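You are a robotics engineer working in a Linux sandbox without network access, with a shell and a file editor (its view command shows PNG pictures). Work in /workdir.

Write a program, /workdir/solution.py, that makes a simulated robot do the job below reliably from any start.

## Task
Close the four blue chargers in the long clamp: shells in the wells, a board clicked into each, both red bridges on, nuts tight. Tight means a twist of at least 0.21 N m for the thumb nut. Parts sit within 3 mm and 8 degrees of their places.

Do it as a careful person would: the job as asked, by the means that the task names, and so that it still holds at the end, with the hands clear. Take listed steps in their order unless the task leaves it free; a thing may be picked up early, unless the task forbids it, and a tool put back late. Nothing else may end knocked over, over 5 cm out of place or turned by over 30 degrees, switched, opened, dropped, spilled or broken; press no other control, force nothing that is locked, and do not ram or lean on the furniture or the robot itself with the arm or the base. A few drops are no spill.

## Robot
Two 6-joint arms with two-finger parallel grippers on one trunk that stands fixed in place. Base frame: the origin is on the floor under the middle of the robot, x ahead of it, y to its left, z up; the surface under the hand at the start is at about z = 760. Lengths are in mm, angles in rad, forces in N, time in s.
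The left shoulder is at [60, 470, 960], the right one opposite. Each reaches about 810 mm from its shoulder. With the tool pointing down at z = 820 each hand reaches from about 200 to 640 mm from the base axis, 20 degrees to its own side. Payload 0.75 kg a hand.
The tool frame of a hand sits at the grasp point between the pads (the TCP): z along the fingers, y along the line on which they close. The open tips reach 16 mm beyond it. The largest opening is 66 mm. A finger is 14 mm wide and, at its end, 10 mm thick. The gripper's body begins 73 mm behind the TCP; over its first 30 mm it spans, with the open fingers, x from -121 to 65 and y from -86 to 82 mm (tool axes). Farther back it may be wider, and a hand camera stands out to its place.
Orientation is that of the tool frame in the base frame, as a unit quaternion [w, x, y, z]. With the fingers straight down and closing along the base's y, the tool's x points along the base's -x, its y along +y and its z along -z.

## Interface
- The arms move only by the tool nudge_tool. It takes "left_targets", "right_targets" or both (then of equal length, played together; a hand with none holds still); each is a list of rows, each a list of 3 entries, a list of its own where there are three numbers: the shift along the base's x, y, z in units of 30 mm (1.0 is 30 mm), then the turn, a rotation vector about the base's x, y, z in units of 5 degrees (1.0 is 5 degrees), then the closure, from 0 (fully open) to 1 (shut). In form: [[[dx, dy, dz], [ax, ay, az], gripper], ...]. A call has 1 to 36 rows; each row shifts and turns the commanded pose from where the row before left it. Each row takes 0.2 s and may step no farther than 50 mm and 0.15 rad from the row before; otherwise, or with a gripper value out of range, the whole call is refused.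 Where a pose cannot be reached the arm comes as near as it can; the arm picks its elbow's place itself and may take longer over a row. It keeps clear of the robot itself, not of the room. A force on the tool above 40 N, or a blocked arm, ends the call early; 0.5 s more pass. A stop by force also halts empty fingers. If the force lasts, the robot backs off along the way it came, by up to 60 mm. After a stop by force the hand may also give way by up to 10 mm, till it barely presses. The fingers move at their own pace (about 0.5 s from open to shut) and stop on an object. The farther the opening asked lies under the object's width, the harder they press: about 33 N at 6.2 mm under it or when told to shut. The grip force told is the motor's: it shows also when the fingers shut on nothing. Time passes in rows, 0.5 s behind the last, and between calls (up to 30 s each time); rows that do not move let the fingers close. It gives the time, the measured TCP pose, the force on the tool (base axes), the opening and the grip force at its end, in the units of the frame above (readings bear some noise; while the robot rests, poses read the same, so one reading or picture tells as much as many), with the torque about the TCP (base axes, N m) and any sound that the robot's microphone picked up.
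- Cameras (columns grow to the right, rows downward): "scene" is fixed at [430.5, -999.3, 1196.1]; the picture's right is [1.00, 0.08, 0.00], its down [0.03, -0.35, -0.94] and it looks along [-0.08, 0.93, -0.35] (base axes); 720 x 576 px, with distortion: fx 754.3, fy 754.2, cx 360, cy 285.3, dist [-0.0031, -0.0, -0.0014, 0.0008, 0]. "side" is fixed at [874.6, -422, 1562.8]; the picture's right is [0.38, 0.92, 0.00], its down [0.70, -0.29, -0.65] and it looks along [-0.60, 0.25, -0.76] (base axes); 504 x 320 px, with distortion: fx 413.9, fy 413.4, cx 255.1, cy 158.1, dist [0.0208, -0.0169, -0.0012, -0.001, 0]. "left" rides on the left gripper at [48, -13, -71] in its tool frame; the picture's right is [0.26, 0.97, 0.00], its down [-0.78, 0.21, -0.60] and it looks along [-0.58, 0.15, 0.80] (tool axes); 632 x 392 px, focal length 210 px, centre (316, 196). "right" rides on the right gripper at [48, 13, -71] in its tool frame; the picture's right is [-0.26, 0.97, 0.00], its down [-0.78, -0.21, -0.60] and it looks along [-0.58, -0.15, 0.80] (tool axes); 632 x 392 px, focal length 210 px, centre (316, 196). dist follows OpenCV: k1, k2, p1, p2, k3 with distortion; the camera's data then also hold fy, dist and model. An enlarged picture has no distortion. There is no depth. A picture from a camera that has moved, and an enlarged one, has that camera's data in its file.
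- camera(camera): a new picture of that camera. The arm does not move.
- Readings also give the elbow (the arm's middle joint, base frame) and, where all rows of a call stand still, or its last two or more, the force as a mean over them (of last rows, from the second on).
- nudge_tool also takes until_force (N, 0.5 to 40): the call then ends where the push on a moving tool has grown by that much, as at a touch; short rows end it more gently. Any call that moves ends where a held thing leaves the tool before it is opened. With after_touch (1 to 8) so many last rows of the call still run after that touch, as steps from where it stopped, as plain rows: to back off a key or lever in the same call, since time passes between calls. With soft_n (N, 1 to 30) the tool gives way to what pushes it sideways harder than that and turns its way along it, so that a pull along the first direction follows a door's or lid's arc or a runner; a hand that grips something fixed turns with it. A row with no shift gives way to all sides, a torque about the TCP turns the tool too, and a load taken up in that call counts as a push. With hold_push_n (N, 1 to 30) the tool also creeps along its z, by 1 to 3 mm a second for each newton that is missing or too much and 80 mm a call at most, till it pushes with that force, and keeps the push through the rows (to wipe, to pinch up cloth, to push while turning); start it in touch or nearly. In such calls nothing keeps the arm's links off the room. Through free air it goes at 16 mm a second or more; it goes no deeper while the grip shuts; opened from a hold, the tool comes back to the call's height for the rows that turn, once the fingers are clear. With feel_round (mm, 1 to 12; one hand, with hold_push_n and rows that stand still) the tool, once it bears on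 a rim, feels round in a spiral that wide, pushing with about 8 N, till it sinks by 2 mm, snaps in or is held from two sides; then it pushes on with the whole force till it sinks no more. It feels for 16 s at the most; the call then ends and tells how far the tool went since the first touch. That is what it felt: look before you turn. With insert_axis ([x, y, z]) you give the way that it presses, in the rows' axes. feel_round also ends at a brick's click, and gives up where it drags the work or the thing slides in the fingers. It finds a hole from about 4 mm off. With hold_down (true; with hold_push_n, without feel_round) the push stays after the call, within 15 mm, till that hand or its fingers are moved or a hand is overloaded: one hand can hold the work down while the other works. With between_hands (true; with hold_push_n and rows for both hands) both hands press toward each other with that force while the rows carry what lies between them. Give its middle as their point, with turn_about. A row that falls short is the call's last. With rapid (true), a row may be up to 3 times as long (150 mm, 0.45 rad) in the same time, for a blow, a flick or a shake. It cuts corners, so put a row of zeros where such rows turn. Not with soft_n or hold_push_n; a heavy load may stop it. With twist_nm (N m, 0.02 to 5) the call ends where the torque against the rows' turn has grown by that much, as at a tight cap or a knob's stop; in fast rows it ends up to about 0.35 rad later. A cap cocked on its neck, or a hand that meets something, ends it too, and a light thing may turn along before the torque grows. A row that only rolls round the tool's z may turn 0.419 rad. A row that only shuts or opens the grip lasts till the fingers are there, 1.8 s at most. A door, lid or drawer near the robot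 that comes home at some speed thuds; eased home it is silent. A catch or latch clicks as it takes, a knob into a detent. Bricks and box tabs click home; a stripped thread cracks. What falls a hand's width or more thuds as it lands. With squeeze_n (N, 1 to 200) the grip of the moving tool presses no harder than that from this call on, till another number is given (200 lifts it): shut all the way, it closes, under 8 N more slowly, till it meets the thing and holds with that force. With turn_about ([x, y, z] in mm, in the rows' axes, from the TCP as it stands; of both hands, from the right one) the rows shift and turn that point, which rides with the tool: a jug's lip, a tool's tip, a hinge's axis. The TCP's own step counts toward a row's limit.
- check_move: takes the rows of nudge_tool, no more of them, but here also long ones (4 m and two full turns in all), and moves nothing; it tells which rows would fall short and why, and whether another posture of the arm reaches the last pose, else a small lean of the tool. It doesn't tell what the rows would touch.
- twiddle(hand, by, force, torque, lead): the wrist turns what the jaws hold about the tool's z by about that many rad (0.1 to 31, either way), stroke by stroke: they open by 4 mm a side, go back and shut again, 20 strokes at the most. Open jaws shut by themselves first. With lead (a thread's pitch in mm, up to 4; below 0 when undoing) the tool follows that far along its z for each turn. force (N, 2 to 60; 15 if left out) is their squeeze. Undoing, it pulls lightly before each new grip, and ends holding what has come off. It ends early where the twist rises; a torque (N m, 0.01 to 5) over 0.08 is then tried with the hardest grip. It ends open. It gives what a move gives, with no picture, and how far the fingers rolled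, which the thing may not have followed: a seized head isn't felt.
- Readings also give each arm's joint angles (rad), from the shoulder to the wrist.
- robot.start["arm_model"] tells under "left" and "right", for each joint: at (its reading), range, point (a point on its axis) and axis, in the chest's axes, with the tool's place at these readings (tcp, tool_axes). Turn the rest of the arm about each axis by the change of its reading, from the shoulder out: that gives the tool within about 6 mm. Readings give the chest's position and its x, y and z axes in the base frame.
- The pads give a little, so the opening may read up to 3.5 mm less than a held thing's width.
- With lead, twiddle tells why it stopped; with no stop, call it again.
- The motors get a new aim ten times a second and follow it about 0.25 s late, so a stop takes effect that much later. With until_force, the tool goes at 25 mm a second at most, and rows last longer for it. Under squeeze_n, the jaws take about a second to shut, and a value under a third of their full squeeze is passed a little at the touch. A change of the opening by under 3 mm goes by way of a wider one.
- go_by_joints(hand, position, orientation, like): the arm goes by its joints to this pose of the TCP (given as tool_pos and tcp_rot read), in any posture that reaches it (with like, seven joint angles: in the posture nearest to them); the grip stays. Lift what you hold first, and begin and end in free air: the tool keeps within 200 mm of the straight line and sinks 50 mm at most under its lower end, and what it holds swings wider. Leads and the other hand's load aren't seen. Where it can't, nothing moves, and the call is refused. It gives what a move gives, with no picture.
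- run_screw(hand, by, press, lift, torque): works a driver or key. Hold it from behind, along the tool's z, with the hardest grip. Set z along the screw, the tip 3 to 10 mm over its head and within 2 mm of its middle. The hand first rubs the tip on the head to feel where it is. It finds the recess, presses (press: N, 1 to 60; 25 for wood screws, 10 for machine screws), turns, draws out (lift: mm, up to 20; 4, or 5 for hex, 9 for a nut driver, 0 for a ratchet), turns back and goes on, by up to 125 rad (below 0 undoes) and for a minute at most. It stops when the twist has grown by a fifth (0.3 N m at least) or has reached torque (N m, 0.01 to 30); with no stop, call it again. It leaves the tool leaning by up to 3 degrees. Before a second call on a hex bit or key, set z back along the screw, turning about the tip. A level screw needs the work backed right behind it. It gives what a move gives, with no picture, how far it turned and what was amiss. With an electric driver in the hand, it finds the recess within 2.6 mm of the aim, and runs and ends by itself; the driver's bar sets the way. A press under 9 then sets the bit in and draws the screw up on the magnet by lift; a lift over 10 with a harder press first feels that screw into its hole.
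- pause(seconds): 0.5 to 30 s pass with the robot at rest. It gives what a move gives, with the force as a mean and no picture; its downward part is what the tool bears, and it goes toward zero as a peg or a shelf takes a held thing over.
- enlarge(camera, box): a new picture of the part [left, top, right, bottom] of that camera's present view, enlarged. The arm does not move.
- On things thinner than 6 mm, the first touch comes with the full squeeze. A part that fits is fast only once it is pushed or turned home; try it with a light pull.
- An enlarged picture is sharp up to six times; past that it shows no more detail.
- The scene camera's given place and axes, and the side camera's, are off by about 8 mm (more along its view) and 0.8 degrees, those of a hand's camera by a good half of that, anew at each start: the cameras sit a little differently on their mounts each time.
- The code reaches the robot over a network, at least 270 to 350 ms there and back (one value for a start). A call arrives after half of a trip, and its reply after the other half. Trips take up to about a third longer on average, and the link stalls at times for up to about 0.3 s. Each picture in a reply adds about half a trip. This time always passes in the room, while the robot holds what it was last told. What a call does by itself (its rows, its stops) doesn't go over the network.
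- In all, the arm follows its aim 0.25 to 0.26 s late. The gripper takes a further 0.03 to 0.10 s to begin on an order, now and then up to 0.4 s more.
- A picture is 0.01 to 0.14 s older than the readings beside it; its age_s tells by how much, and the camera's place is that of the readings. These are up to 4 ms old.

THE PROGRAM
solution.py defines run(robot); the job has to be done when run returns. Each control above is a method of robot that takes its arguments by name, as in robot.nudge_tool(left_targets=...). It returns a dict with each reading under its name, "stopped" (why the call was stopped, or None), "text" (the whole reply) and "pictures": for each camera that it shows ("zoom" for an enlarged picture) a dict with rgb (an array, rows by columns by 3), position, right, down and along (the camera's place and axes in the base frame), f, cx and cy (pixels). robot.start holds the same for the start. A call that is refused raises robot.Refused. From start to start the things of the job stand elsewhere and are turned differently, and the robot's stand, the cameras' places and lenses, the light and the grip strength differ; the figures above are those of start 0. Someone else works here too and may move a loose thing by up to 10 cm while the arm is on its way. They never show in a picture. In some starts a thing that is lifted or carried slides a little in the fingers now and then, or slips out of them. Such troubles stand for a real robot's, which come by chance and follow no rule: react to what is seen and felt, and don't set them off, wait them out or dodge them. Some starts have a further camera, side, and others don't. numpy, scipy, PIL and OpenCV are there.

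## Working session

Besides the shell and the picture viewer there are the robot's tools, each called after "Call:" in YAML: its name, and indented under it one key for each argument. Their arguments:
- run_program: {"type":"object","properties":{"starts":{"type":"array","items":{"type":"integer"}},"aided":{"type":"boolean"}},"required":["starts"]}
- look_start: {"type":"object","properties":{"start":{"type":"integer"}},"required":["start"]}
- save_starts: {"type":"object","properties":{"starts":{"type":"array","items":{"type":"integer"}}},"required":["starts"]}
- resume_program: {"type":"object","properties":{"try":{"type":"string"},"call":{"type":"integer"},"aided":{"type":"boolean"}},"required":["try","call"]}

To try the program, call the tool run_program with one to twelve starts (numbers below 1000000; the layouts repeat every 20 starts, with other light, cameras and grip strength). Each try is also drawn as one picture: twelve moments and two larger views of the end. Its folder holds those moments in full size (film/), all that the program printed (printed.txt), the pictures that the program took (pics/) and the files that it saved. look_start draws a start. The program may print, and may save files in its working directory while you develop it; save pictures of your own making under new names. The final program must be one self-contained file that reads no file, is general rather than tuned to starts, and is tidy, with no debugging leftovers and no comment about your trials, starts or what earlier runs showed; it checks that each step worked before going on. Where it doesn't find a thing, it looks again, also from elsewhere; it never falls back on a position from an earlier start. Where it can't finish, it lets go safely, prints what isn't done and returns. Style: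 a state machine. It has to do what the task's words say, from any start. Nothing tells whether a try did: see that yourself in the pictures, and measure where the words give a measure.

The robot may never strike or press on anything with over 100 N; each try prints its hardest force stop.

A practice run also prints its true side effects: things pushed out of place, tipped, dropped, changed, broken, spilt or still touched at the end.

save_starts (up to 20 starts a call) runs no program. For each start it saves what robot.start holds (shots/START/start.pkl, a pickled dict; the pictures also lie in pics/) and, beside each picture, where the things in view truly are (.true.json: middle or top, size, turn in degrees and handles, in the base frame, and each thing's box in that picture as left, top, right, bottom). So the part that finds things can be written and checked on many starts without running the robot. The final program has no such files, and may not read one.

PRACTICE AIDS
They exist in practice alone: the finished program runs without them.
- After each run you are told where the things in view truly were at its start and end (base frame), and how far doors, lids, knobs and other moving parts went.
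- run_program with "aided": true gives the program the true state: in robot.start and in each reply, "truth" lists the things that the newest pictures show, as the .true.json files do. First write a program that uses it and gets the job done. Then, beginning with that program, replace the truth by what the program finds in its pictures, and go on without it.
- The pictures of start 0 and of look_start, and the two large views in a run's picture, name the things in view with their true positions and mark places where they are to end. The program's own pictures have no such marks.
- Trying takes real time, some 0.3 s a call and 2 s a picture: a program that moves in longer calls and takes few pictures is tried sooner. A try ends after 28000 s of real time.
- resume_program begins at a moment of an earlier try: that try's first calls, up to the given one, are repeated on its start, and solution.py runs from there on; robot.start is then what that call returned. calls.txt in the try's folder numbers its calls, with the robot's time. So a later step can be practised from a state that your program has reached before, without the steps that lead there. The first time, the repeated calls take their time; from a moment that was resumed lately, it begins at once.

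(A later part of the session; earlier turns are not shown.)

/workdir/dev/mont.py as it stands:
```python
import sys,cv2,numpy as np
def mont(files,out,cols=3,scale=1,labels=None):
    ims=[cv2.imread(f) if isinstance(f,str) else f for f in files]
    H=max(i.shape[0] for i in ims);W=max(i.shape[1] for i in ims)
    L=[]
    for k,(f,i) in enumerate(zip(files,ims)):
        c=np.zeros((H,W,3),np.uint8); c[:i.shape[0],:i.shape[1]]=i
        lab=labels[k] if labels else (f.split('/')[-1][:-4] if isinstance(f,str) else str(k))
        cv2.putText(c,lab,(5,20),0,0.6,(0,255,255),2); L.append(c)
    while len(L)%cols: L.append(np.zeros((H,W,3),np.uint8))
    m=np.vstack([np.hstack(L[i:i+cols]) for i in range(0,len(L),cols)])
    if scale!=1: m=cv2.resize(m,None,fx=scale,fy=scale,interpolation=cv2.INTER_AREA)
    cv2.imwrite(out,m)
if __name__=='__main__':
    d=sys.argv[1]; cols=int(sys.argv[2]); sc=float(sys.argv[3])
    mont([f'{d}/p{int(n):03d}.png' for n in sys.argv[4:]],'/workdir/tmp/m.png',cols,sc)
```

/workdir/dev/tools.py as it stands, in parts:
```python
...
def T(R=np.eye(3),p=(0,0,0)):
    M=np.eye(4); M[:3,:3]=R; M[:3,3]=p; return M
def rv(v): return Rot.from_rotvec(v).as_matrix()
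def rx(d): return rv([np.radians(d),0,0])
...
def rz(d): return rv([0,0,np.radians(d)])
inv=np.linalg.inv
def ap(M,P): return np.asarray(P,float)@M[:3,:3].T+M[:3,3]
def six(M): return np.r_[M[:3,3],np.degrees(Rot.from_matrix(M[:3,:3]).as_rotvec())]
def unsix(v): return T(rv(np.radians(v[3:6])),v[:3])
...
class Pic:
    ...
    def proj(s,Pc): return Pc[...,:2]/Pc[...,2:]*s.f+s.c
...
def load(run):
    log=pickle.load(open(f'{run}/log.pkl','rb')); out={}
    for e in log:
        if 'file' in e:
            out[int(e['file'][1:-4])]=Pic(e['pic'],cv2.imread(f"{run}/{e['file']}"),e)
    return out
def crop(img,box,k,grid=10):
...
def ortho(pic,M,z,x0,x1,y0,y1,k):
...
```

```bash
cd /workdir/dev; cat > ba.py <<'E'
from tools import *
# edge sets: dict(P,T,ch,sign,name)  ; outlines run counter-clockwise seen from +z ; sign +1: inside brighter
def line(a,b,n,trim=.04):
    a=np.array(a,float);b=np.array(b,float); s=np.linspace(trim,1-trim,n)[:,None]
    return a+(b-a)*s, np.tile((b-a)/np.linalg.norm(b-a),(n,1))
def cat(L): return np.vstack([l[0] for l in L]),np.vstack([l[1] for l in L])
def rect(cx,cy,z,hx,hy,nx,ny,trim=.06):
    c=[(cx-hx,cy-hy,z),(cx+hx,cy-hy,z),(cx+hx,cy+hy,z),(cx-hx,cy+hy,z)]
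    return cat([line(c[i],c[(i+1)%4],(nx,ny)[i%2],trim) for i in range(4)])
def stadium(cx,cy,z,hx,hy,ns=5,na=10):
    s=hy-hx; L=[line((cx+hx,cy-s,z),(cx+hx,cy+s,z),ns,.1),line((cx-hx,cy+s,z),(cx-hx,cy-s,z),ns,.1)]
    for sg in (1,-1):
        a=(np.arange(na)+.5)/na*np.pi
        L.append((np.stack([cx+sg*hx*np.cos(a),cy+sg*(s+hx*np.sin(a)),z+0*a],1),sg*np.stack([-np.sin(a),np.cos(a),0*a],1)))
    return cat(L)
def circle(cx,cy,z,r,n=16):
    a=(np.arange(n)+.5)/n*2*np.pi
    return np.stack([cx+r*np.cos(a),cy+r*np.sin(a),z+0*a],1),np.stack([-np.sin(a),np.cos(a),0*a],1)
def chans(bgr):
    b,g,r=cv2.split(bgr.astype(np.float32))
    return dict(r=r,g=g,b=b,l=(r+g+b)/3,blue=b-r,red=r-g)
def measure(pic,img,Pc,Tc,reach,sign,dark=None):
    ok=Pc[:,2]>10; Pc=np.where(ok[:,None],Pc,[0,0,1e3])
    uv=pic.proj(Pc); t=pic.proj(Pc+.05*Tc)-uv; t/=np.linalg.norm(t,axis=1)[:,None]+1e-12
    n=np.stack([t[:,1],-t[:,0]],1)   # points inside for ccw seen from the camera
    off=np.arange(-reach-1,reach+1.01,.5)
    Q=(uv[:,None]+off[None,:,None]*n[:,None])
    pr=0
    for s in(-1,0,1):
        q=(Q+s*t[:,None]).astype(np.float32); pr=pr+cv2.remap(img,q[...,0],q[...,1],cv2.INTER_CUBIC,borderMode=cv2.BORDER_REPLICATE)/3
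    g=(pr[:,3:-1]+pr[:,4:]-pr[:,1:-3]-pr[:,:-4])/3; o=off[2:-2]
    g=g*sign if sign else abs(g)
    sc=g*np.exp(-.5*(o/reach)**2)
    pk=np.zeros_like(g,bool); pk[:,1:-1]=(g[:,1:-1]>=g[:,2:])&(g[:,1:-1]>g[:,:-2])
    k=np.clip(np.argmax(np.where(pk,sc,-1e9),1),1,len(o)-2); i=np.arange(len(k))
    a,b,c=g[i,k-1],g[i,k],g[i,k+1]
    d=o[k]+.5*np.clip(.5*(a-c)/np.minimum(a-2*b+c,-1e-6),-1,1)
    H,W=img.shape; m=uv+d[:,None]*n
    ok&=pk[i,k]&(b>3)&(uv[:,0]>2)&(uv[:,0]<W-3)&(uv[:,1]>2)&(uv[:,1]<H-3)
    if dark is not None:
        mi=np.clip(m.round().astype(int),0,[W-1,H-1]); ok&=~dark[mi[:,1],mi[:,0]]
    return m,n,ok,b
def fingermask(pic,k=1):
    v=pic.bgr.astype(int); d=(v.max(2)<85)&(v[...,1]-v[...,2]<12)
    d=cv2.morphologyEx(d.astype(np.uint8),cv2.MORPH_OPEN,np.ones((21,21),np.uint8))
    d0=((v.max(2)<85)&(v[...,1]-v[...,2]<14)).astype(np.uint8)
    for i in range(25): d=cv2.dilate(d,np.ones((3,3),np.uint8))&d0
    return cv2.dilate(d,np.ones((9,9),np.uint8))>0
def observe(pic,C,sets,reach):
    if not hasattr(pic,'ch'): pic.ch=chans(pic.bgr); pic.dark=fingermask(pic)
    out=[]
    for s in sets:
        Pc=ap(C,s['P']); Tc=s['T']@C[:3,:3].T
        m,n,ok,b=measure(pic,pic.ch[s['ch']],Pc,Tc,reach,s['sign'],pic.dark if s.get('mask',1) else None)
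        if 'vis' in s: ok&=s['vis'](inv(C)[:3,3],s['P'],s['T'])
        out.append((m,n,ok*np.minimum(b/15,1)*s.get('w',1)))
    return [np.concatenate(x) for x in zip(*out)]
def jac(pic,Pc,n):
    z=Pc[:,2:]; a=np.concatenate([n*pic.f/z,-(n*Pc[:,:2]).sum(1,keepdims=True)*pic.f/z**2],1)
    return np.concatenate([a,np.radians(np.cross(Pc,a))],1)
def fit(pic,C,sets,reaches=(12,8,5,3,2)):
    P=np.vstack([s['P'] for s in sets])
    for reach in reaches:
        m,n,w=observe(pic,C,sets,reach)
        for it in range(5):
            Pc=ap(C,P); Pc[:,2]=np.maximum(Pc[:,2],5); r=((pic.proj(Pc)-m)*n).sum(1)*(w>0); J=jac(pic,Pc,n)
            ww=w/(1+(r/(reach*.25))**2)
            C=unsix(-np.linalg.solve(J.T@(J*ww[:,None])+np.eye(6)*.05,J.T@(ww*r)))@C
    return C,np.median(abs(r[w>0])) if (w>0).any() else 9,(w>0).sum()
def bundle(pics,Cs,model,par,free,reach=2.5,iters=3):
    for it in range(iters):
        sets=model(par); P=np.vstack([s['P'] for s in sets])
        dP=[(np.vstack([s['P'] for s in model({**par,k:par[k]+.01})])-P)/.01 for k in free]
        A=np.eye(len(free))*.01; b=np.zeros(len(free)); rs=[]
        for k in Cs:
            pic=pics[k]; Cs[k],_,_=fit(pic,Cs[k],sets,(reach,)); C=Cs[k]
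            m,n,w=observe(pic,C,sets,reach); Pc=ap(C,P); Pc[:,2]=np.maximum(Pc[:,2],5)
            r=((pic.proj(Pc)-m)*n).sum(1)*(w>0); J=jac(pic,Pc,n); w=w/(1+(r/.6)**2)
            K=np.stack([(J[:,:3]*(d@C[:3,:3].T)).sum(1) for d in dP],1)
            H=np.linalg.inv(J.T@(J*w[:,None])+np.eye(6)*1e-3); B=K.T@(J*w[:,None])
            A+=K.T@(K*w[:,None])-B@H@B.T; b+=K.T@(w*r)-B@H@(J.T@(w*r)); rs.append(abs(r[w>0]))
        d=-np.linalg.solve(A,b)
        for k,v in zip(free,d): par[k]+=v
    sd=np.sqrt(np.diag(np.linalg.inv(A)))*.5
    print('median',np.median(np.concatenate(rs)).round(3),{k:f'{par[k]:.2f}({s:.2f})' for k,s in zip(free,sd)})
    return par
def draw(pic,C,sets,k=1):
    im=cv2.resize(pic.bgr,None,fx=k,fy=k,interpolation=cv2.INTER_CUBIC)
    for s in sets:
        Pc=ap(C,s['P']); v=Pc[:,2]>5
        if 'vis' in s: v&=s['vis'](inv(C)[:3,3],s['P'],s['T'])
        for u in (pic.proj(Pc[v])+.5)*k-.5:
            if abs(u).max()<5000: cv2.circle(im,tuple((u*16).round().astype(int)),16,(255,0,255),-1,cv2.LINE_AA,4)
    return im
def S(pt,ch,sign,**k): return dict(P=pt[0],T=pt[1],ch=ch,sign=sign,**k)
E
cat > b1.py <<'E'
from ba import *
pics=load('../runs/003_start12')
def model(p):
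    L=[S(rect(445,-10,789,p['tx'],p['ty'],20,50),'r',1)]
    for y in(-100,-40,20,80):
        L.append(S(stadium(p['bx'],y+p['by'],p['bz'],p['bhx'],p['bhy']),'b',1))
        L.append(S(stadium(472,y,p['sz'],p['shx'],p['shy']),'b',-1))
    c=[S(rect(0,0,p['cz'],p['chx'],p['chy'],14,60),'r',1)]
    for y in(-p['w2'],-p['w1'],p['w1'],p['w2']):
        c.append(S(stadium(0,y,p['cz'],p['whx'],p['why']),'r',-1))
    M=T(rz(p['ca']),(p['cx'],p['cy'],0))
    for s in c: s['P']=ap(M,s['P']); s['T']=s['T']@M[:3,:3].T
    return L+c
par=dict(tx=52.5,ty=125,bx=418,by=0,bz=811,bhx=8,bhy=17,sz=822,shx=8.3,shy=16.8,cz=791,chx=30.5,chy=137,w1=33,w2=101,whx=12,why=20,ca=0,cx=461.5,cy=-333)
if __name__=='__main__':
    Cs={}; ims=[]
    for k in range(1,55,2):
        p=pics[k]; best=None
        for d in ([0,0,0],[2,0,0],[-2,0,0],[0,2,0],[0,-2,0],[2,2,0],[-2,2,0],[2,-2,0],[-2,-2,0]):
            C,e,n=fit(p,inv(p.M@unsix([0,5,-1,d[0],d[1]-1,0])),model(par))
            m,nn,w=observe(p,C,model(par),1.5)
            if best is None or w.sum()>best[0]: best=(w.sum(),C,e,n)
        _,C,e,n=best
        print(k,round(e,2),n,inv(C)[:3,3]-p.M[:3,3],six(inv(C)@inv(p.M))[3:])
        Cs[k]=C; Cs[k+1]=C.copy(); ims.append(draw(p,C,model(par)))
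    mont(ims[:16],'../tmp/m.png',4,.75)
    pickle.dump(Cs,open('../tmp/Cs1.pkl','wb'))
E
time python3 b1.py
```

```text
1 0.38 387 [ 7.52 -1.28  6.63] [-1.41  1.51 -0.41]
3 0.3 492 [-0.65 -0.64  1.79] [-1.28 -0.79 -0.66]
5 0.31 323 [ 1.21 -1.62  3.65] [-1.24  0.16 -0.19]
7 0.17 202 [  2.4  -19.24   3.37] [1.53 0.87 0.66]
9 0.19 212 [-0.7  -6.28  2.01] [-1.02  0.13 -0.04]
11 0.21 224 [ 5.11 -7.9   4.4 ] [-1.15  1.07  0.12]
13 0.39 518 [2.28 1.02 2.11] [-1.33 -0.43  0.18]
15 0.32 504 [3.54 2.38 3.2 ] [-1.76 -0.19  0.12]
17 0.32 427 [2.16 1.38 5.02] [-1.98 -0.75 -0.08]
19 0.26 364 [1.66 0.67 4.78] [-1.98 -1.   -0.45]
21 0.2 277 [1.72 0.01 3.22] [-2.19 -0.34 -0.24]
23 0.4 421 [0.37 1.1  4.34] [-2.14 -1.26 -0.56]
25 0.38 555 [-0.02  0.35  2.23] [-1.5  -0.55 -0.69]
27 0.11 199 [ 3.98 -0.82  2.47] [-1.21  0.94 -0.25]
29 0.17 147 [-0.49 -6.48  1.62] [-0.05 -0.46 -0.03]
31 0.16 211 [0.38 0.69 0.55] [-1.34 -0.5  -0.16]
33 0.25 249 [4.15 1.22 1.25] [-1.16  0.3  -0.28]
35 0.37 395 [-1.97  1.37  3.08] [-0.79 -1.33 -0.22]
37 0.17 214 [-5.01 -0.79 -0.75] [-1.21 -0.41  0.17]
39 0.2 237 [18.04  0.14 -0.42] [-1.2   5.55  0.19]
41 0.41 337 [-4.89 -1.06  1.51] [-0.8  -0.51  0.31]
43 0.31 407 [-4.44 -0.46  0.69] [-0.79 -0.65  0.23]
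45 0.41 381 [-4.29  0.32  1.38] [-1.03 -0.75  0.1 ]
47 0.31 369 [-2.97 -0.71  0.83] [-0.82 -0.58 -0.29]
49 0.37 107 [ -9.5    7.04 -15.91] [-3.16 -4.5  -0.97]
51 0.29 149 [ 5.07  8.33 14.6 ] [-3.38  2.88 -1.58]
53 0.3 282 [ -3.01 -15.71   4.01] [1.17 0.26 1.84]
real	0m26.021s
user	0m23.828s
sys	0m0.839s
```

View /workdir/tmp/m.png

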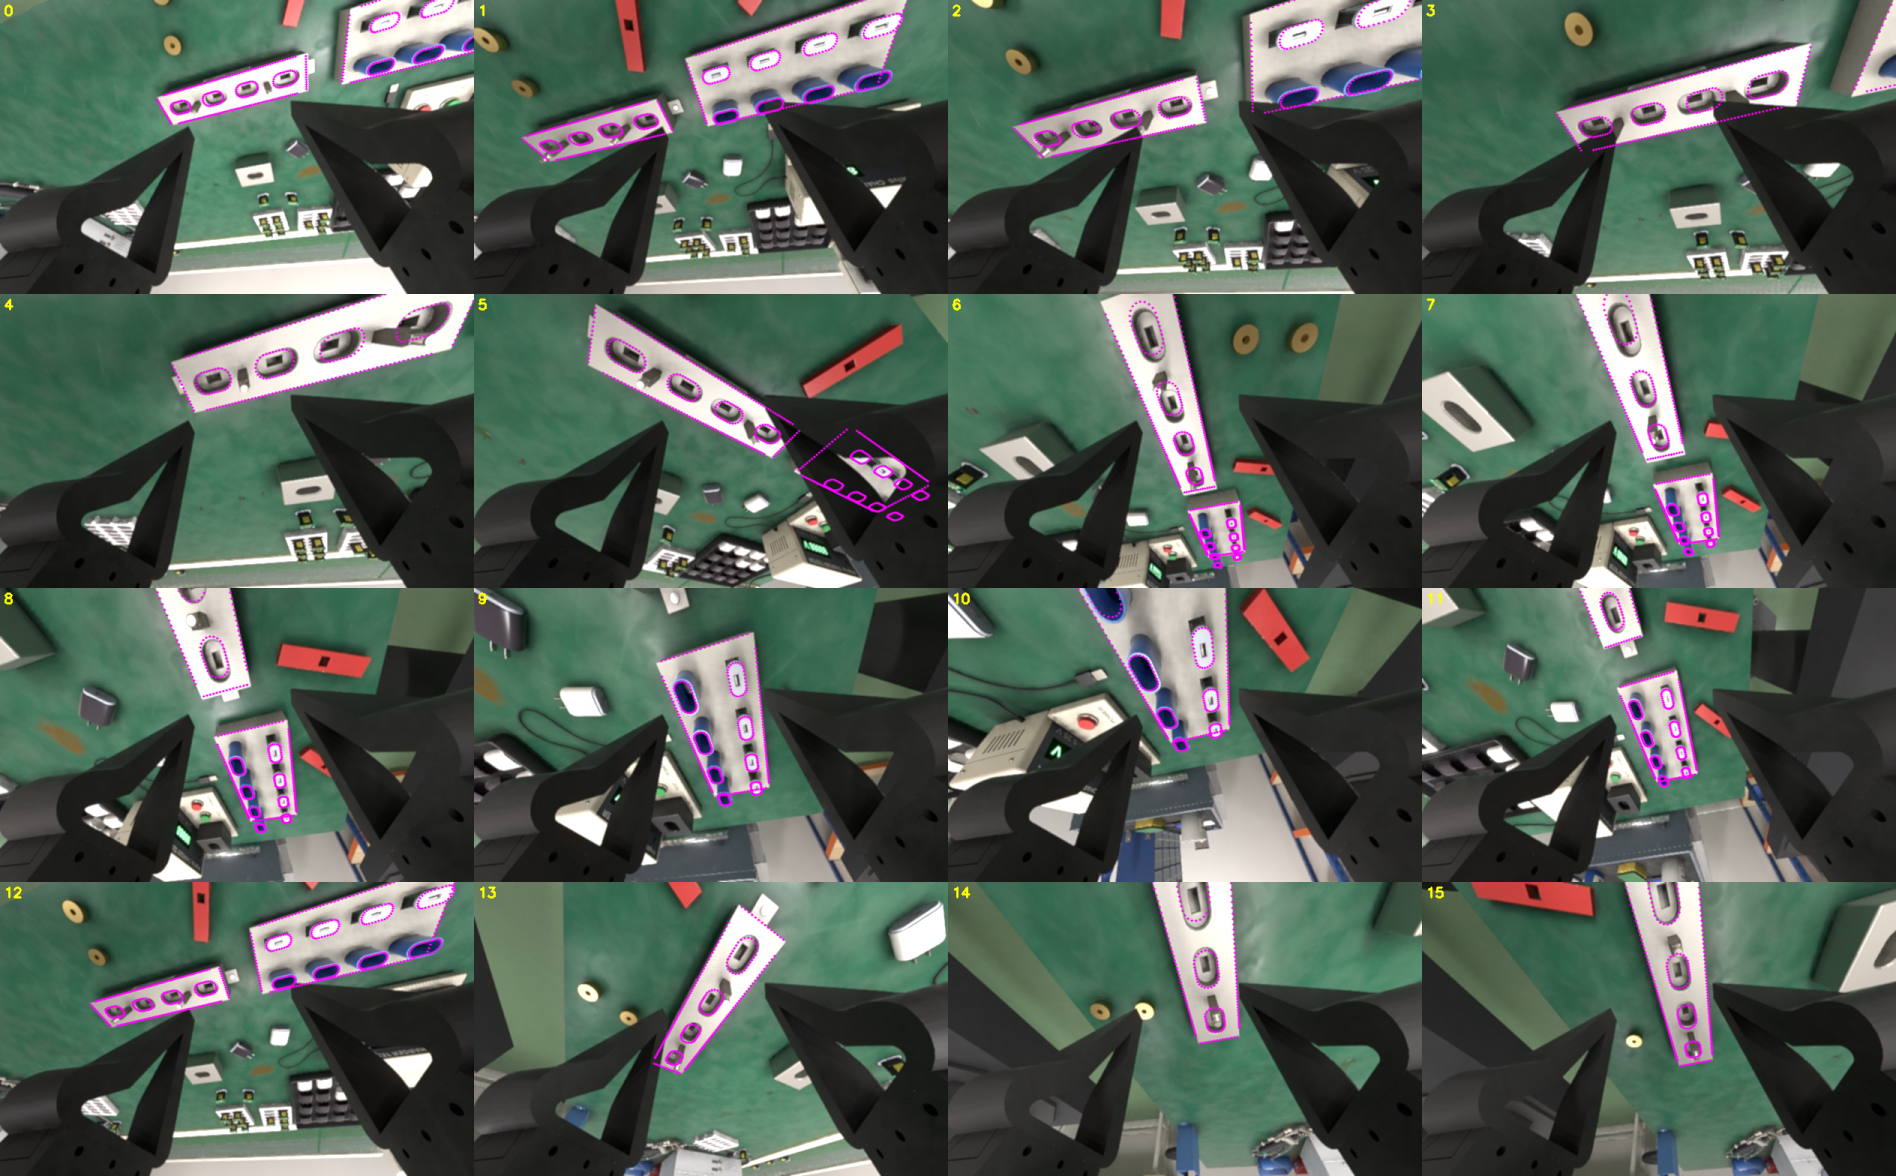

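```bash
cd /workdir/dev; cat > b2.py <<'E'
from b1 import *
Cs=pickle.load(open('../tmp/Cs1.pkl','rb'))
par.update(w1=30)
good=[1,2,3,4,5,6,13,14,15,16,17,18,19,20,21,22,23,24,25,26,33,35,36,41,42,43,44,45,46,47,48]
G={k:Cs[k] for k in good}
free=[k for k in par if k not in('bx',)]
par=bundle(pics,G,model,par,[k for k in free if k not in('tx','ty')],4,3)
par=bundle(pics,G,model,par,free,2.5,4)
for k in range(1,55):
    if k in G: continue
    p=pics[k]; best=None
    for d in ([0,0,0],[1,0,0],[-1,0,0],[0,1,0],[0,-1,0]):
        C,e,n=fit(p,inv(T(rx(-1.3)@p.M[:3,:3]@rv(np.radians(d)),p.M[:3,3]+[0,0,2])),model(par),(8,5,3,2))
        m,nn,w=observe(p,C,model(par),1.5)
        if best is None or w.sum()>best[0]: best=(w.sum(),C,e,n)
    G[k]=best[1]
par=bundle(pics,G,model,par,free,2.5,3)
for k in sorted(G):
    C,e,n=fit(pics[k],G[k],model(par),(2,)); p=pics[k]
    print(k,round(e,2),n,inv(C)[:3,3]-p.M[:3,3],six(inv(C)@inv(p.M))[3:], six(inv(p.M)@inv(C)))
pickle.dump((G,par),open('../tmp/Cs2.pkl','wb'))
M=T(rz(par['ca']),(par['cx'],par['cy'],0))
mont([ortho(pics[k],inv(M)@inv(G[k]),par['cz'],-45,45,-160,160,3.5) for k in (2,9,31,37,39,40)],'../tmp/m.png',6)
E
time python3 b2.py
```

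```text
median 0.268 {'by': '0.15(0.03)', 'bz': '809.75(0.05)', 'bhx': '7.90(0.01)', 'bhy': '18.27(0.02)', 'sz': '821.20(0.04)', 'shx': '8.24(0.01)', 'shy': '17.50(0.02)', 'cz': '794.88(0.10)', 'chx': '30.08(0.02)', 'chy': '133.85(0.11)', 'w1': '28.83(0.05)', 'w2': '99.48(0.10)', 'whx': '12.29(0.02)', 'why': '20.29(0.04)', 'ca': '0.03(0.02)', 'cx': '460.06(0.06)', 'cy': '-328.11(0.13)'}
median 0.203 {'tx': '52.92(0.02)', 'ty': '125.41(0.03)', 'by': '0.05(0.03)', 'bz': '810.55(0.06)', 'bhx': '7.96(0.01)', 'bhy': '18.35(0.02)', 'sz': '822.13(0.06)', 'shx': '8.27(0.01)', 'shy': '17.61(0.02)', 'cz': '795.51(0.09)', 'chx': '30.26(0.02)', 'chy': '134.80(0.12)', 'w1': '29.13(0.04)', 'w2': '100.70(0.10)', 'whx': '12.43(0.02)', 'why': '20.82(0.03)', 'ca': '0.06(0.02)', 'cx': '460.17(0.06)', 'cy': '-329.72(0.15)'}
median 0.189 {'tx': '52.95(0.02)', 'ty': '125.43(0.03)', 'by': '0.05(0.03)', 'bz': '810.59(0.06)', 'bhx': '7.95(0.01)', 'bhy': '18.36(0.02)', 'sz': '822.18(0.05)', 'shx': '8.26(0.01)', 'shy': '17.61(0.02)', 'cz': '795.55(0.08)', 'chx': '30.23(0.02)', 'chy': '134.94(0.11)', 'w1': '29.07(0.03)', 'w2': '100.91(0.09)', 'whx': '12.45(0.01)', 'why': '21.07(0.02)', 'ca': '0.06(0.02)', 'cx': '460.17(0.06)', 'cy': '-329.89(0.14)'}
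1 0.27 417 [ 4.46 -2.19  5.05] [-1.27  0.87 -0.43] [-0.92  6.93 -1.1   0.51 -1.42 -0.53]
2 0.19 273 [-1.75 -0.56  3.84] [-1.54 -0.31 -0.55] [-0.95  1.09 -4.   -0.7  -1.45 -0.42]
3 0.24 522 [-0.6  -0.54  3.17] [-1.36 -0.66 -0.62] [-0.67  1.54 -2.81 -0.99 -1.29 -0.18]
4 0.16 315 [-0.57 -0.31  4.  ] [-1.41 -0.59 -0.64] [-0.45  2.01 -3.49 -0.93 -1.35 -0.21]
5 0.18 358 [-0.72 -0.92  3.86] [-1.37 -0.39 -0.24] [-1.15  1.87 -3.39 -0.73 -1.14 -0.51]
6 0.23 209 [-0.66  0.1   4.47] [-1.72 -0.31 -0.36] [-0.16  2.06 -4.02 -0.74 -1.5  -0.62]
7 0.15 223 [ 0.01 -1.95  4.42] [-1.25  0.2   0.04] [-1.92  2.97 -3.29 -0.13 -1.   -0.76]
8 0.12 167 [-1.71 -0.64  5.04] [-1.37 -0.17  0.02] [-1.1   1.71 -4.96 -0.51 -1.03 -0.76]
9 0.2 237 [-2.71 -0.12  4.79] [-1.53 -0.24 -0.08] [-0.77  0.79 -5.39 -0.63 -1.18 -0.79]
10 0.16 164 [-3.12 -0.08  5.8 ] [-1.34 -0.27 -0.05] [-0.84  1.06 -6.45 -0.61 -1.01 -0.69]
11 0.22 246 [ 2.6  -0.47  6.12] [-1.89  0.5  -0.07] [-1.57  5.17 -3.91  1.37 -1.2  -0.71]
12 0.13 206 [-1.23  1.72  5.3 ] [-2.29 -0.55 -0.29] [ 2.22  2.82 -4.43  0.65 -2.03 -1.04]
13 0.2 607 [3.72 1.21 7.13] [-2.06  0.47  0.01] [-2.96  6.01 -4.61  2.11 -0.11  0.03]
14 0.08 153 [-2.59  0.49  6.63] [-2.21 -1.47 -0.06] [ 2.93  3.7  -5.35  1.76 -1.68 -1.06]
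15 0.21 559 [2.84 0.95 6.27] [-2.07 -0.06 -0.06] [-2.32  5.1  -4.1   1.98 -0.54 -0.25]
16 0.08 150 [-1.19  0.17  6.73] [-2.23 -1.24 -0.11] [ 1.38  3.89 -5.46  1.83 -1.51 -0.93]
17 0.21 462 [2.13 0.66 6.56] [-2.11 -0.57 -0.21] [-1.7   4.88 -4.61  1.89 -1.03 -0.44]
18 0.09 112 [1.99 0.8  7.45] [-2.28 -0.52 -0.26] [-1.51  5.48 -5.27  2.06 -1.07 -0.39]
19 0.19 376 [1.77 0.71 6.33] [-2.16 -0.91 -0.5 ] [-1.36  4.69 -4.45  1.84 -1.48 -0.41]
20 0.18 185 [2.07 0.66 6.77] [-2.24 -0.79 -0.49] [-1.65  4.98 -4.8   1.94 -1.4  -0.36]
21 0.19 289 [ 1.34 -1.31  4.35] [-2.18 -0.42 -0.26] [-1.1   3.16 -3.35  1.98 -0.93 -0.48]
22 0.2 265 [ 1.62 -1.76  4.78] [-2.15 -0.32 -0.24] [-1.43  3.33 -3.93  1.97 -0.85 -0.4 ]
23 0.23 440 [0.67 1.28 5.5 ] [-2.19 -1.1  -0.67] [-0.08  4.31 -3.71  1.81 -1.76 -0.31]
24 0.15 264 [0.99 0.97 6.46] [-2.17 -0.98 -0.75] [-0.43  4.67 -4.64  1.82 -1.7  -0.17]
25 0.29 580 [-0.19 -0.41  3.3 ] [-1.42 -0.53 -0.66] [-0.52  1.86 -2.72 -0.86 -1.4  -0.17]
26 0.14 381 [-0.41 -0.01  4.15] [-1.51 -0.52 -0.69] [-0.2   2.1  -3.6  -0.88 -1.49 -0.19]
27 0.13 221 [5.03 0.89 6.26] [-1.37  1.57 -0.28] [ 4.6   5.29 -4.01 -0.38 -1.81 -1.01]
28 0.1 167 [0.8  0.33 6.47] [-1.18  0.45 -0.17] [ 0.67  4.02 -5.1  -0.78 -0.9  -0.45]
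29 0.17 164 [-1.67 -0.06  4.75] [-0.55 -0.41  0.07] [-1.68  3.3  -3.41 -0.43  0.46  0.28]
30 0.11 152 [-3.12  2.09  5.37] [-0.82 -0.89 -0.01] [-3.63  2.32 -4.94 -0.57  0.83  0.67]
31 0.15 230 [-0.89 -0.13  4.62] [-0.74 -0.45 -0.05] [-0.8   3.09 -3.45 -0.6   0.47  0.41]
32 0.07 164 [-6.29 -0.08  4.75] [-0.84 -2.1  -0.09] [-6.04  4.25 -2.76 -0.27  1.72  1.44]
33 0.18 271 [0.62 0.97 4.08] [-1.01 -0.33 -0.18] [ 0.37  1.63 -3.9  -0.89  0.35  0.5 ]
34 0.22 134 [-4.33  4.08  2.8 ] [-1.91 -1.84 -0.2 ] [-5.22 -0.52 -3.97 -1.37  1.67  1.54]
35 0.23 407 [-1.95  1.56  4.16] [-0.98 -1.36 -0.47] [-2.27  1.77 -3.91 -0.6   0.95  1.33]
36 0.19 153 [-0.54  2.24  4.52] [-1.15 -0.96 -0.55] [-1.07  1.18 -4.82 -0.87  0.64  1.18]
37 0.19 236 [-0.86 -0.84  3.  ] [-0.46  1.07  0.28] [-1.07  1.47 -2.68 -0.72 -0.9  -0.32]
38 0.06 157 [-10.52  -0.22   3.2 ] [-0.82 -1.56  0.24] [-10.55   2.87  -1.24  -0.47   1.71   0.1 ]
39 0.11 274 [-2.13 -0.46  2.17] [-0.83  0.58  0.23] [-2.23  1.22 -1.73 -0.96 -0.36 -0.17]
40 0.11 136 [-4.78  0.56  3.33] [-1.14 -0.07  0.22] [-5.17  0.95 -2.58 -1.11  0.34 -0.02]
41 0.17 379 [-3.94 -0.49  2.54] [-0.9  -0.11  0.14] [-4.02  1.68 -1.8  -0.86  0.31  0.02]
42 0.19 163 [-3.73  0.83  3.37] [-1.27 -0.01  0.09] [-4.23  0.48 -2.81 -1.23  0.29  0.12]
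43 0.18 429 [-4.22  0.32  2.44] [-1.04 -0.51 -0.02] [-4.45  0.96 -1.78 -0.89  0.71  0.24]
44 0.22 240 [-4.11 -0.16  2.63] [-0.94 -0.42 -0.1 ] [-4.25  1.43 -1.93 -0.79  0.59  0.3 ]
45 0.16 392 [-3.89  0.23  2.28] [-1.08 -0.6  -0.09] [-4.1   0.95 -1.65 -0.9   0.79  0.34]
46 0.26 195 [-4.49 -0.09  2.7 ] [-1.03 -0.76 -0.12] [-4.65  1.45 -1.92 -0.81  0.93  0.38]
47 0.16 395 [-3.3   0.65  1.67] [-1.09 -0.69 -0.32] [-3.54  0.33 -1.21 -0.85  0.85  0.57]
48 0.23 190 [-3.65  0.93  2.28] [-1.21 -0.78 -0.37] [-4.02  0.24 -1.79 -0.94  0.95  0.65]
49 0.18 104 [ 4.04 -3.24  9.21] [-0.22  0.68  0.26] [ 4.7   7.37 -5.95 -0.38 -0.31 -0.57]
50 0.14 100 [ 5.86  2.68 12.78] [-1.15  1.43 -0.08] [  4.92   4.72 -12.59  -1.47  -0.91  -0.61]
51 0.18 156 [ 1.95 -0.51  6.26] [-1.67  0.65 -0.09] [-0.07  5.31 -3.88  0.2  -1.49 -0.97]
52 0.03 50 [-0.41 -8.    2.99] [-0.12 -0.32  0.95] [-7.88  3.04 -1.37 -0.35  0.53 -0.79]
53 0.12 294 [-1.56 -2.05  3.86] [-0.47  0.    0.51] [-1.87  3.29 -2.7  -0.04  0.27 -0.64]
54 0.09 179 [-2.8  -0.04  2.21] [-0.79 -0.6   0.28] [-0.39  0.91 -3.42 -0.72  0.06 -0.74]
real	0m31.212s
user	0m27.443s
sys	0m1.098s
```

View /workdir/tmp/m.png

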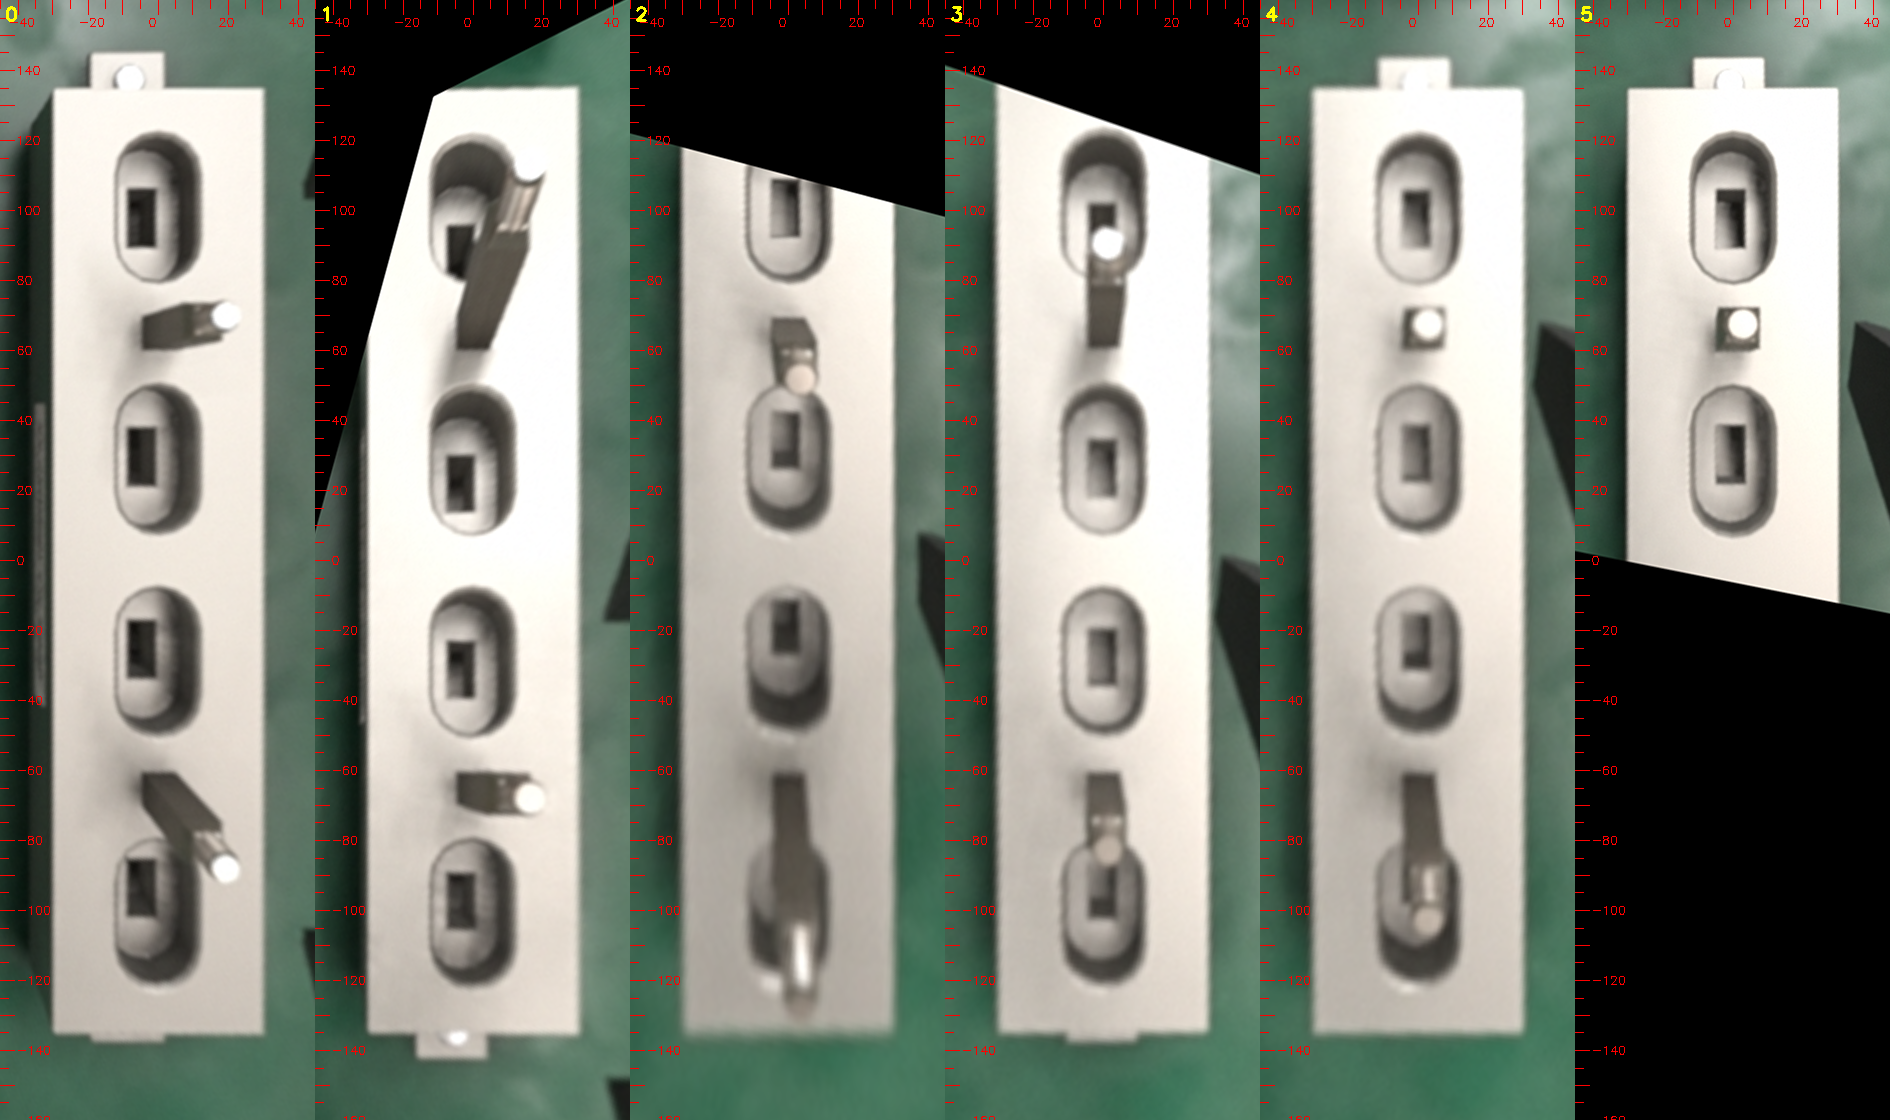

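```bash
cd /workdir/dev; python3 - <<'E'
from tools import *
ims=[]
for s,h in ((0,'right'),(3,'right'),(8,'right'),(3,'left')):
    d=pickle.load(open(f'../shots/{s}/start.pkl','rb'))
    im=d['pictures'][h]['rgb'][:,:,::-1]
    im=(255*(im/255.)**.5).astype(np.uint8)
    ims.append(crop(im,(160,110,480,310),3))
mont(ims,'../tmp/m.png',2)
E
```

```text
(no output)
```

View /workdir/tmp/m.png

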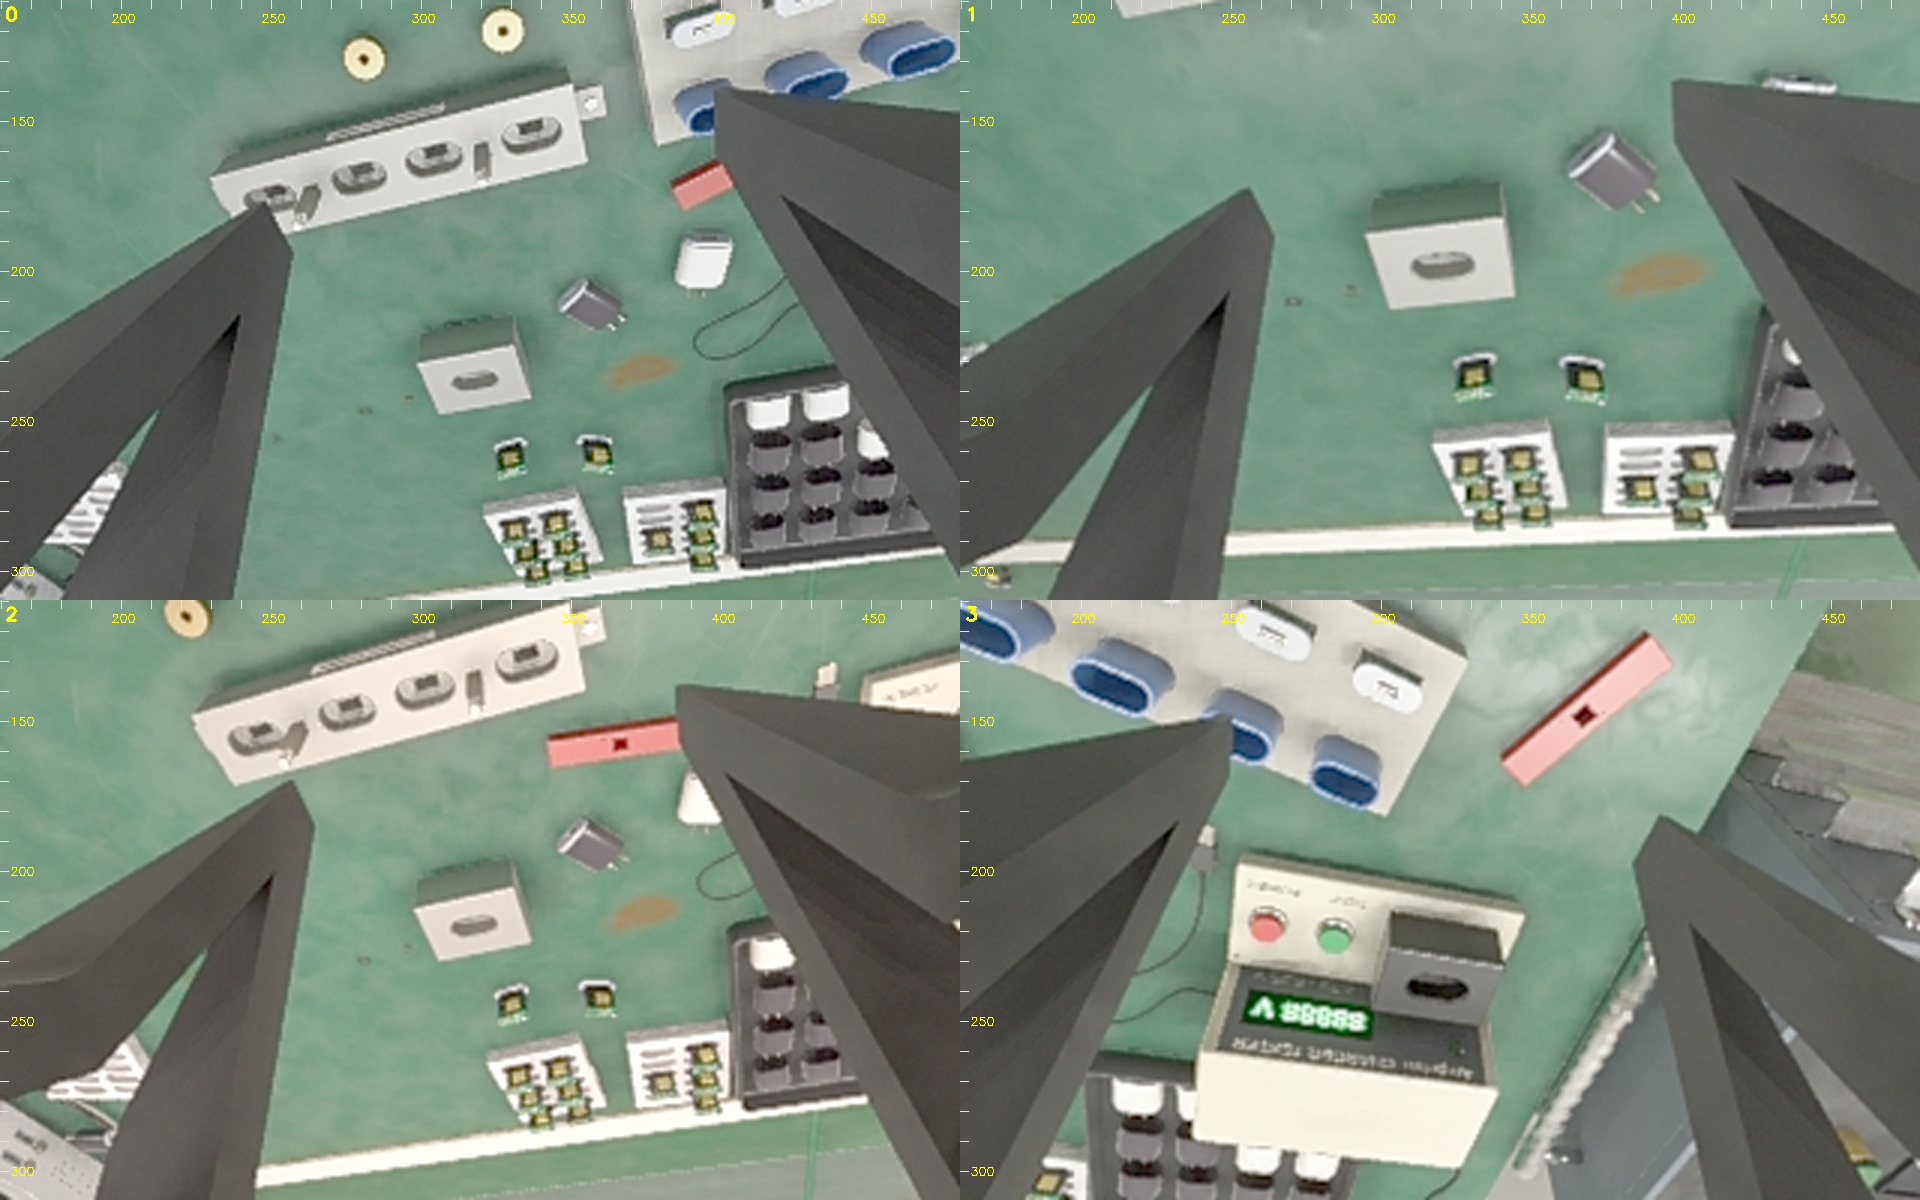

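```bash
cd /workdir/dev; cat > b3.py <<'E'
from ba import *
from scipy.optimize import least_squares
def nominal(h):
    s=1 if h=='right' else -1
    R=np.array([[-.256*s,.9667,0],[-.7752,-.2053*s,-.5974],[-.577,-.153*s,.802]]).T
    u,_,vt=np.linalg.svd(R)
    return T(u@vt,[48,12.72*s,-71])
def model(p,w):
    L=[]
    for s in(1,-1):
        m=np.array([1,s,1]); o=np.array([0,s*w/2,0])
        a=np.array([p['ax'],p['ay'],p['az']]); b=np.array([p['bx'],p['by'],p['bz']]); n=np.array([p['nx'],p['ny'],p['bz']])
        A=line(a*m+o,(a+np.array([p['adx'],p['ady'],-1])*30)*m+o,20,.06)
        B=line(b*m+o,n*m+o,8,.2)
        C=line((b+np.array([p['cdx'],p['cdy'],-1])*45)*m+o,b*m+o,24,.06)
        PT=cat([A,B,C]); L.append(S((PT[0],PT[1]*s),'g',1,mask=0))
    return L
par=dict(ax=5,ay=1,az=16,bx=-5,by=0,bz=16,nx=5,ny=0,adx=.33,ady=.5,cdx=-.33,cdy=.07)
if __name__=='__main__':
    D=[]
    for s in range(20):
        d=pickle.load(open(f'../shots/{s}/start.pkl','rb'))
        for h in('left','right'):
            D.append((Pic(d['pictures'][h],d['pictures'][h]['rgb'][:,:,::-1].copy()),h,d[h+'_width'],s))
    ims=[draw(p,inv(nominal(h)),model(par,w)) for p,h,w,s in D[:6]]
    mont(ims,'../tmp/m.png',3)
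E
python3 b3.py
```

```text
(no output)
```

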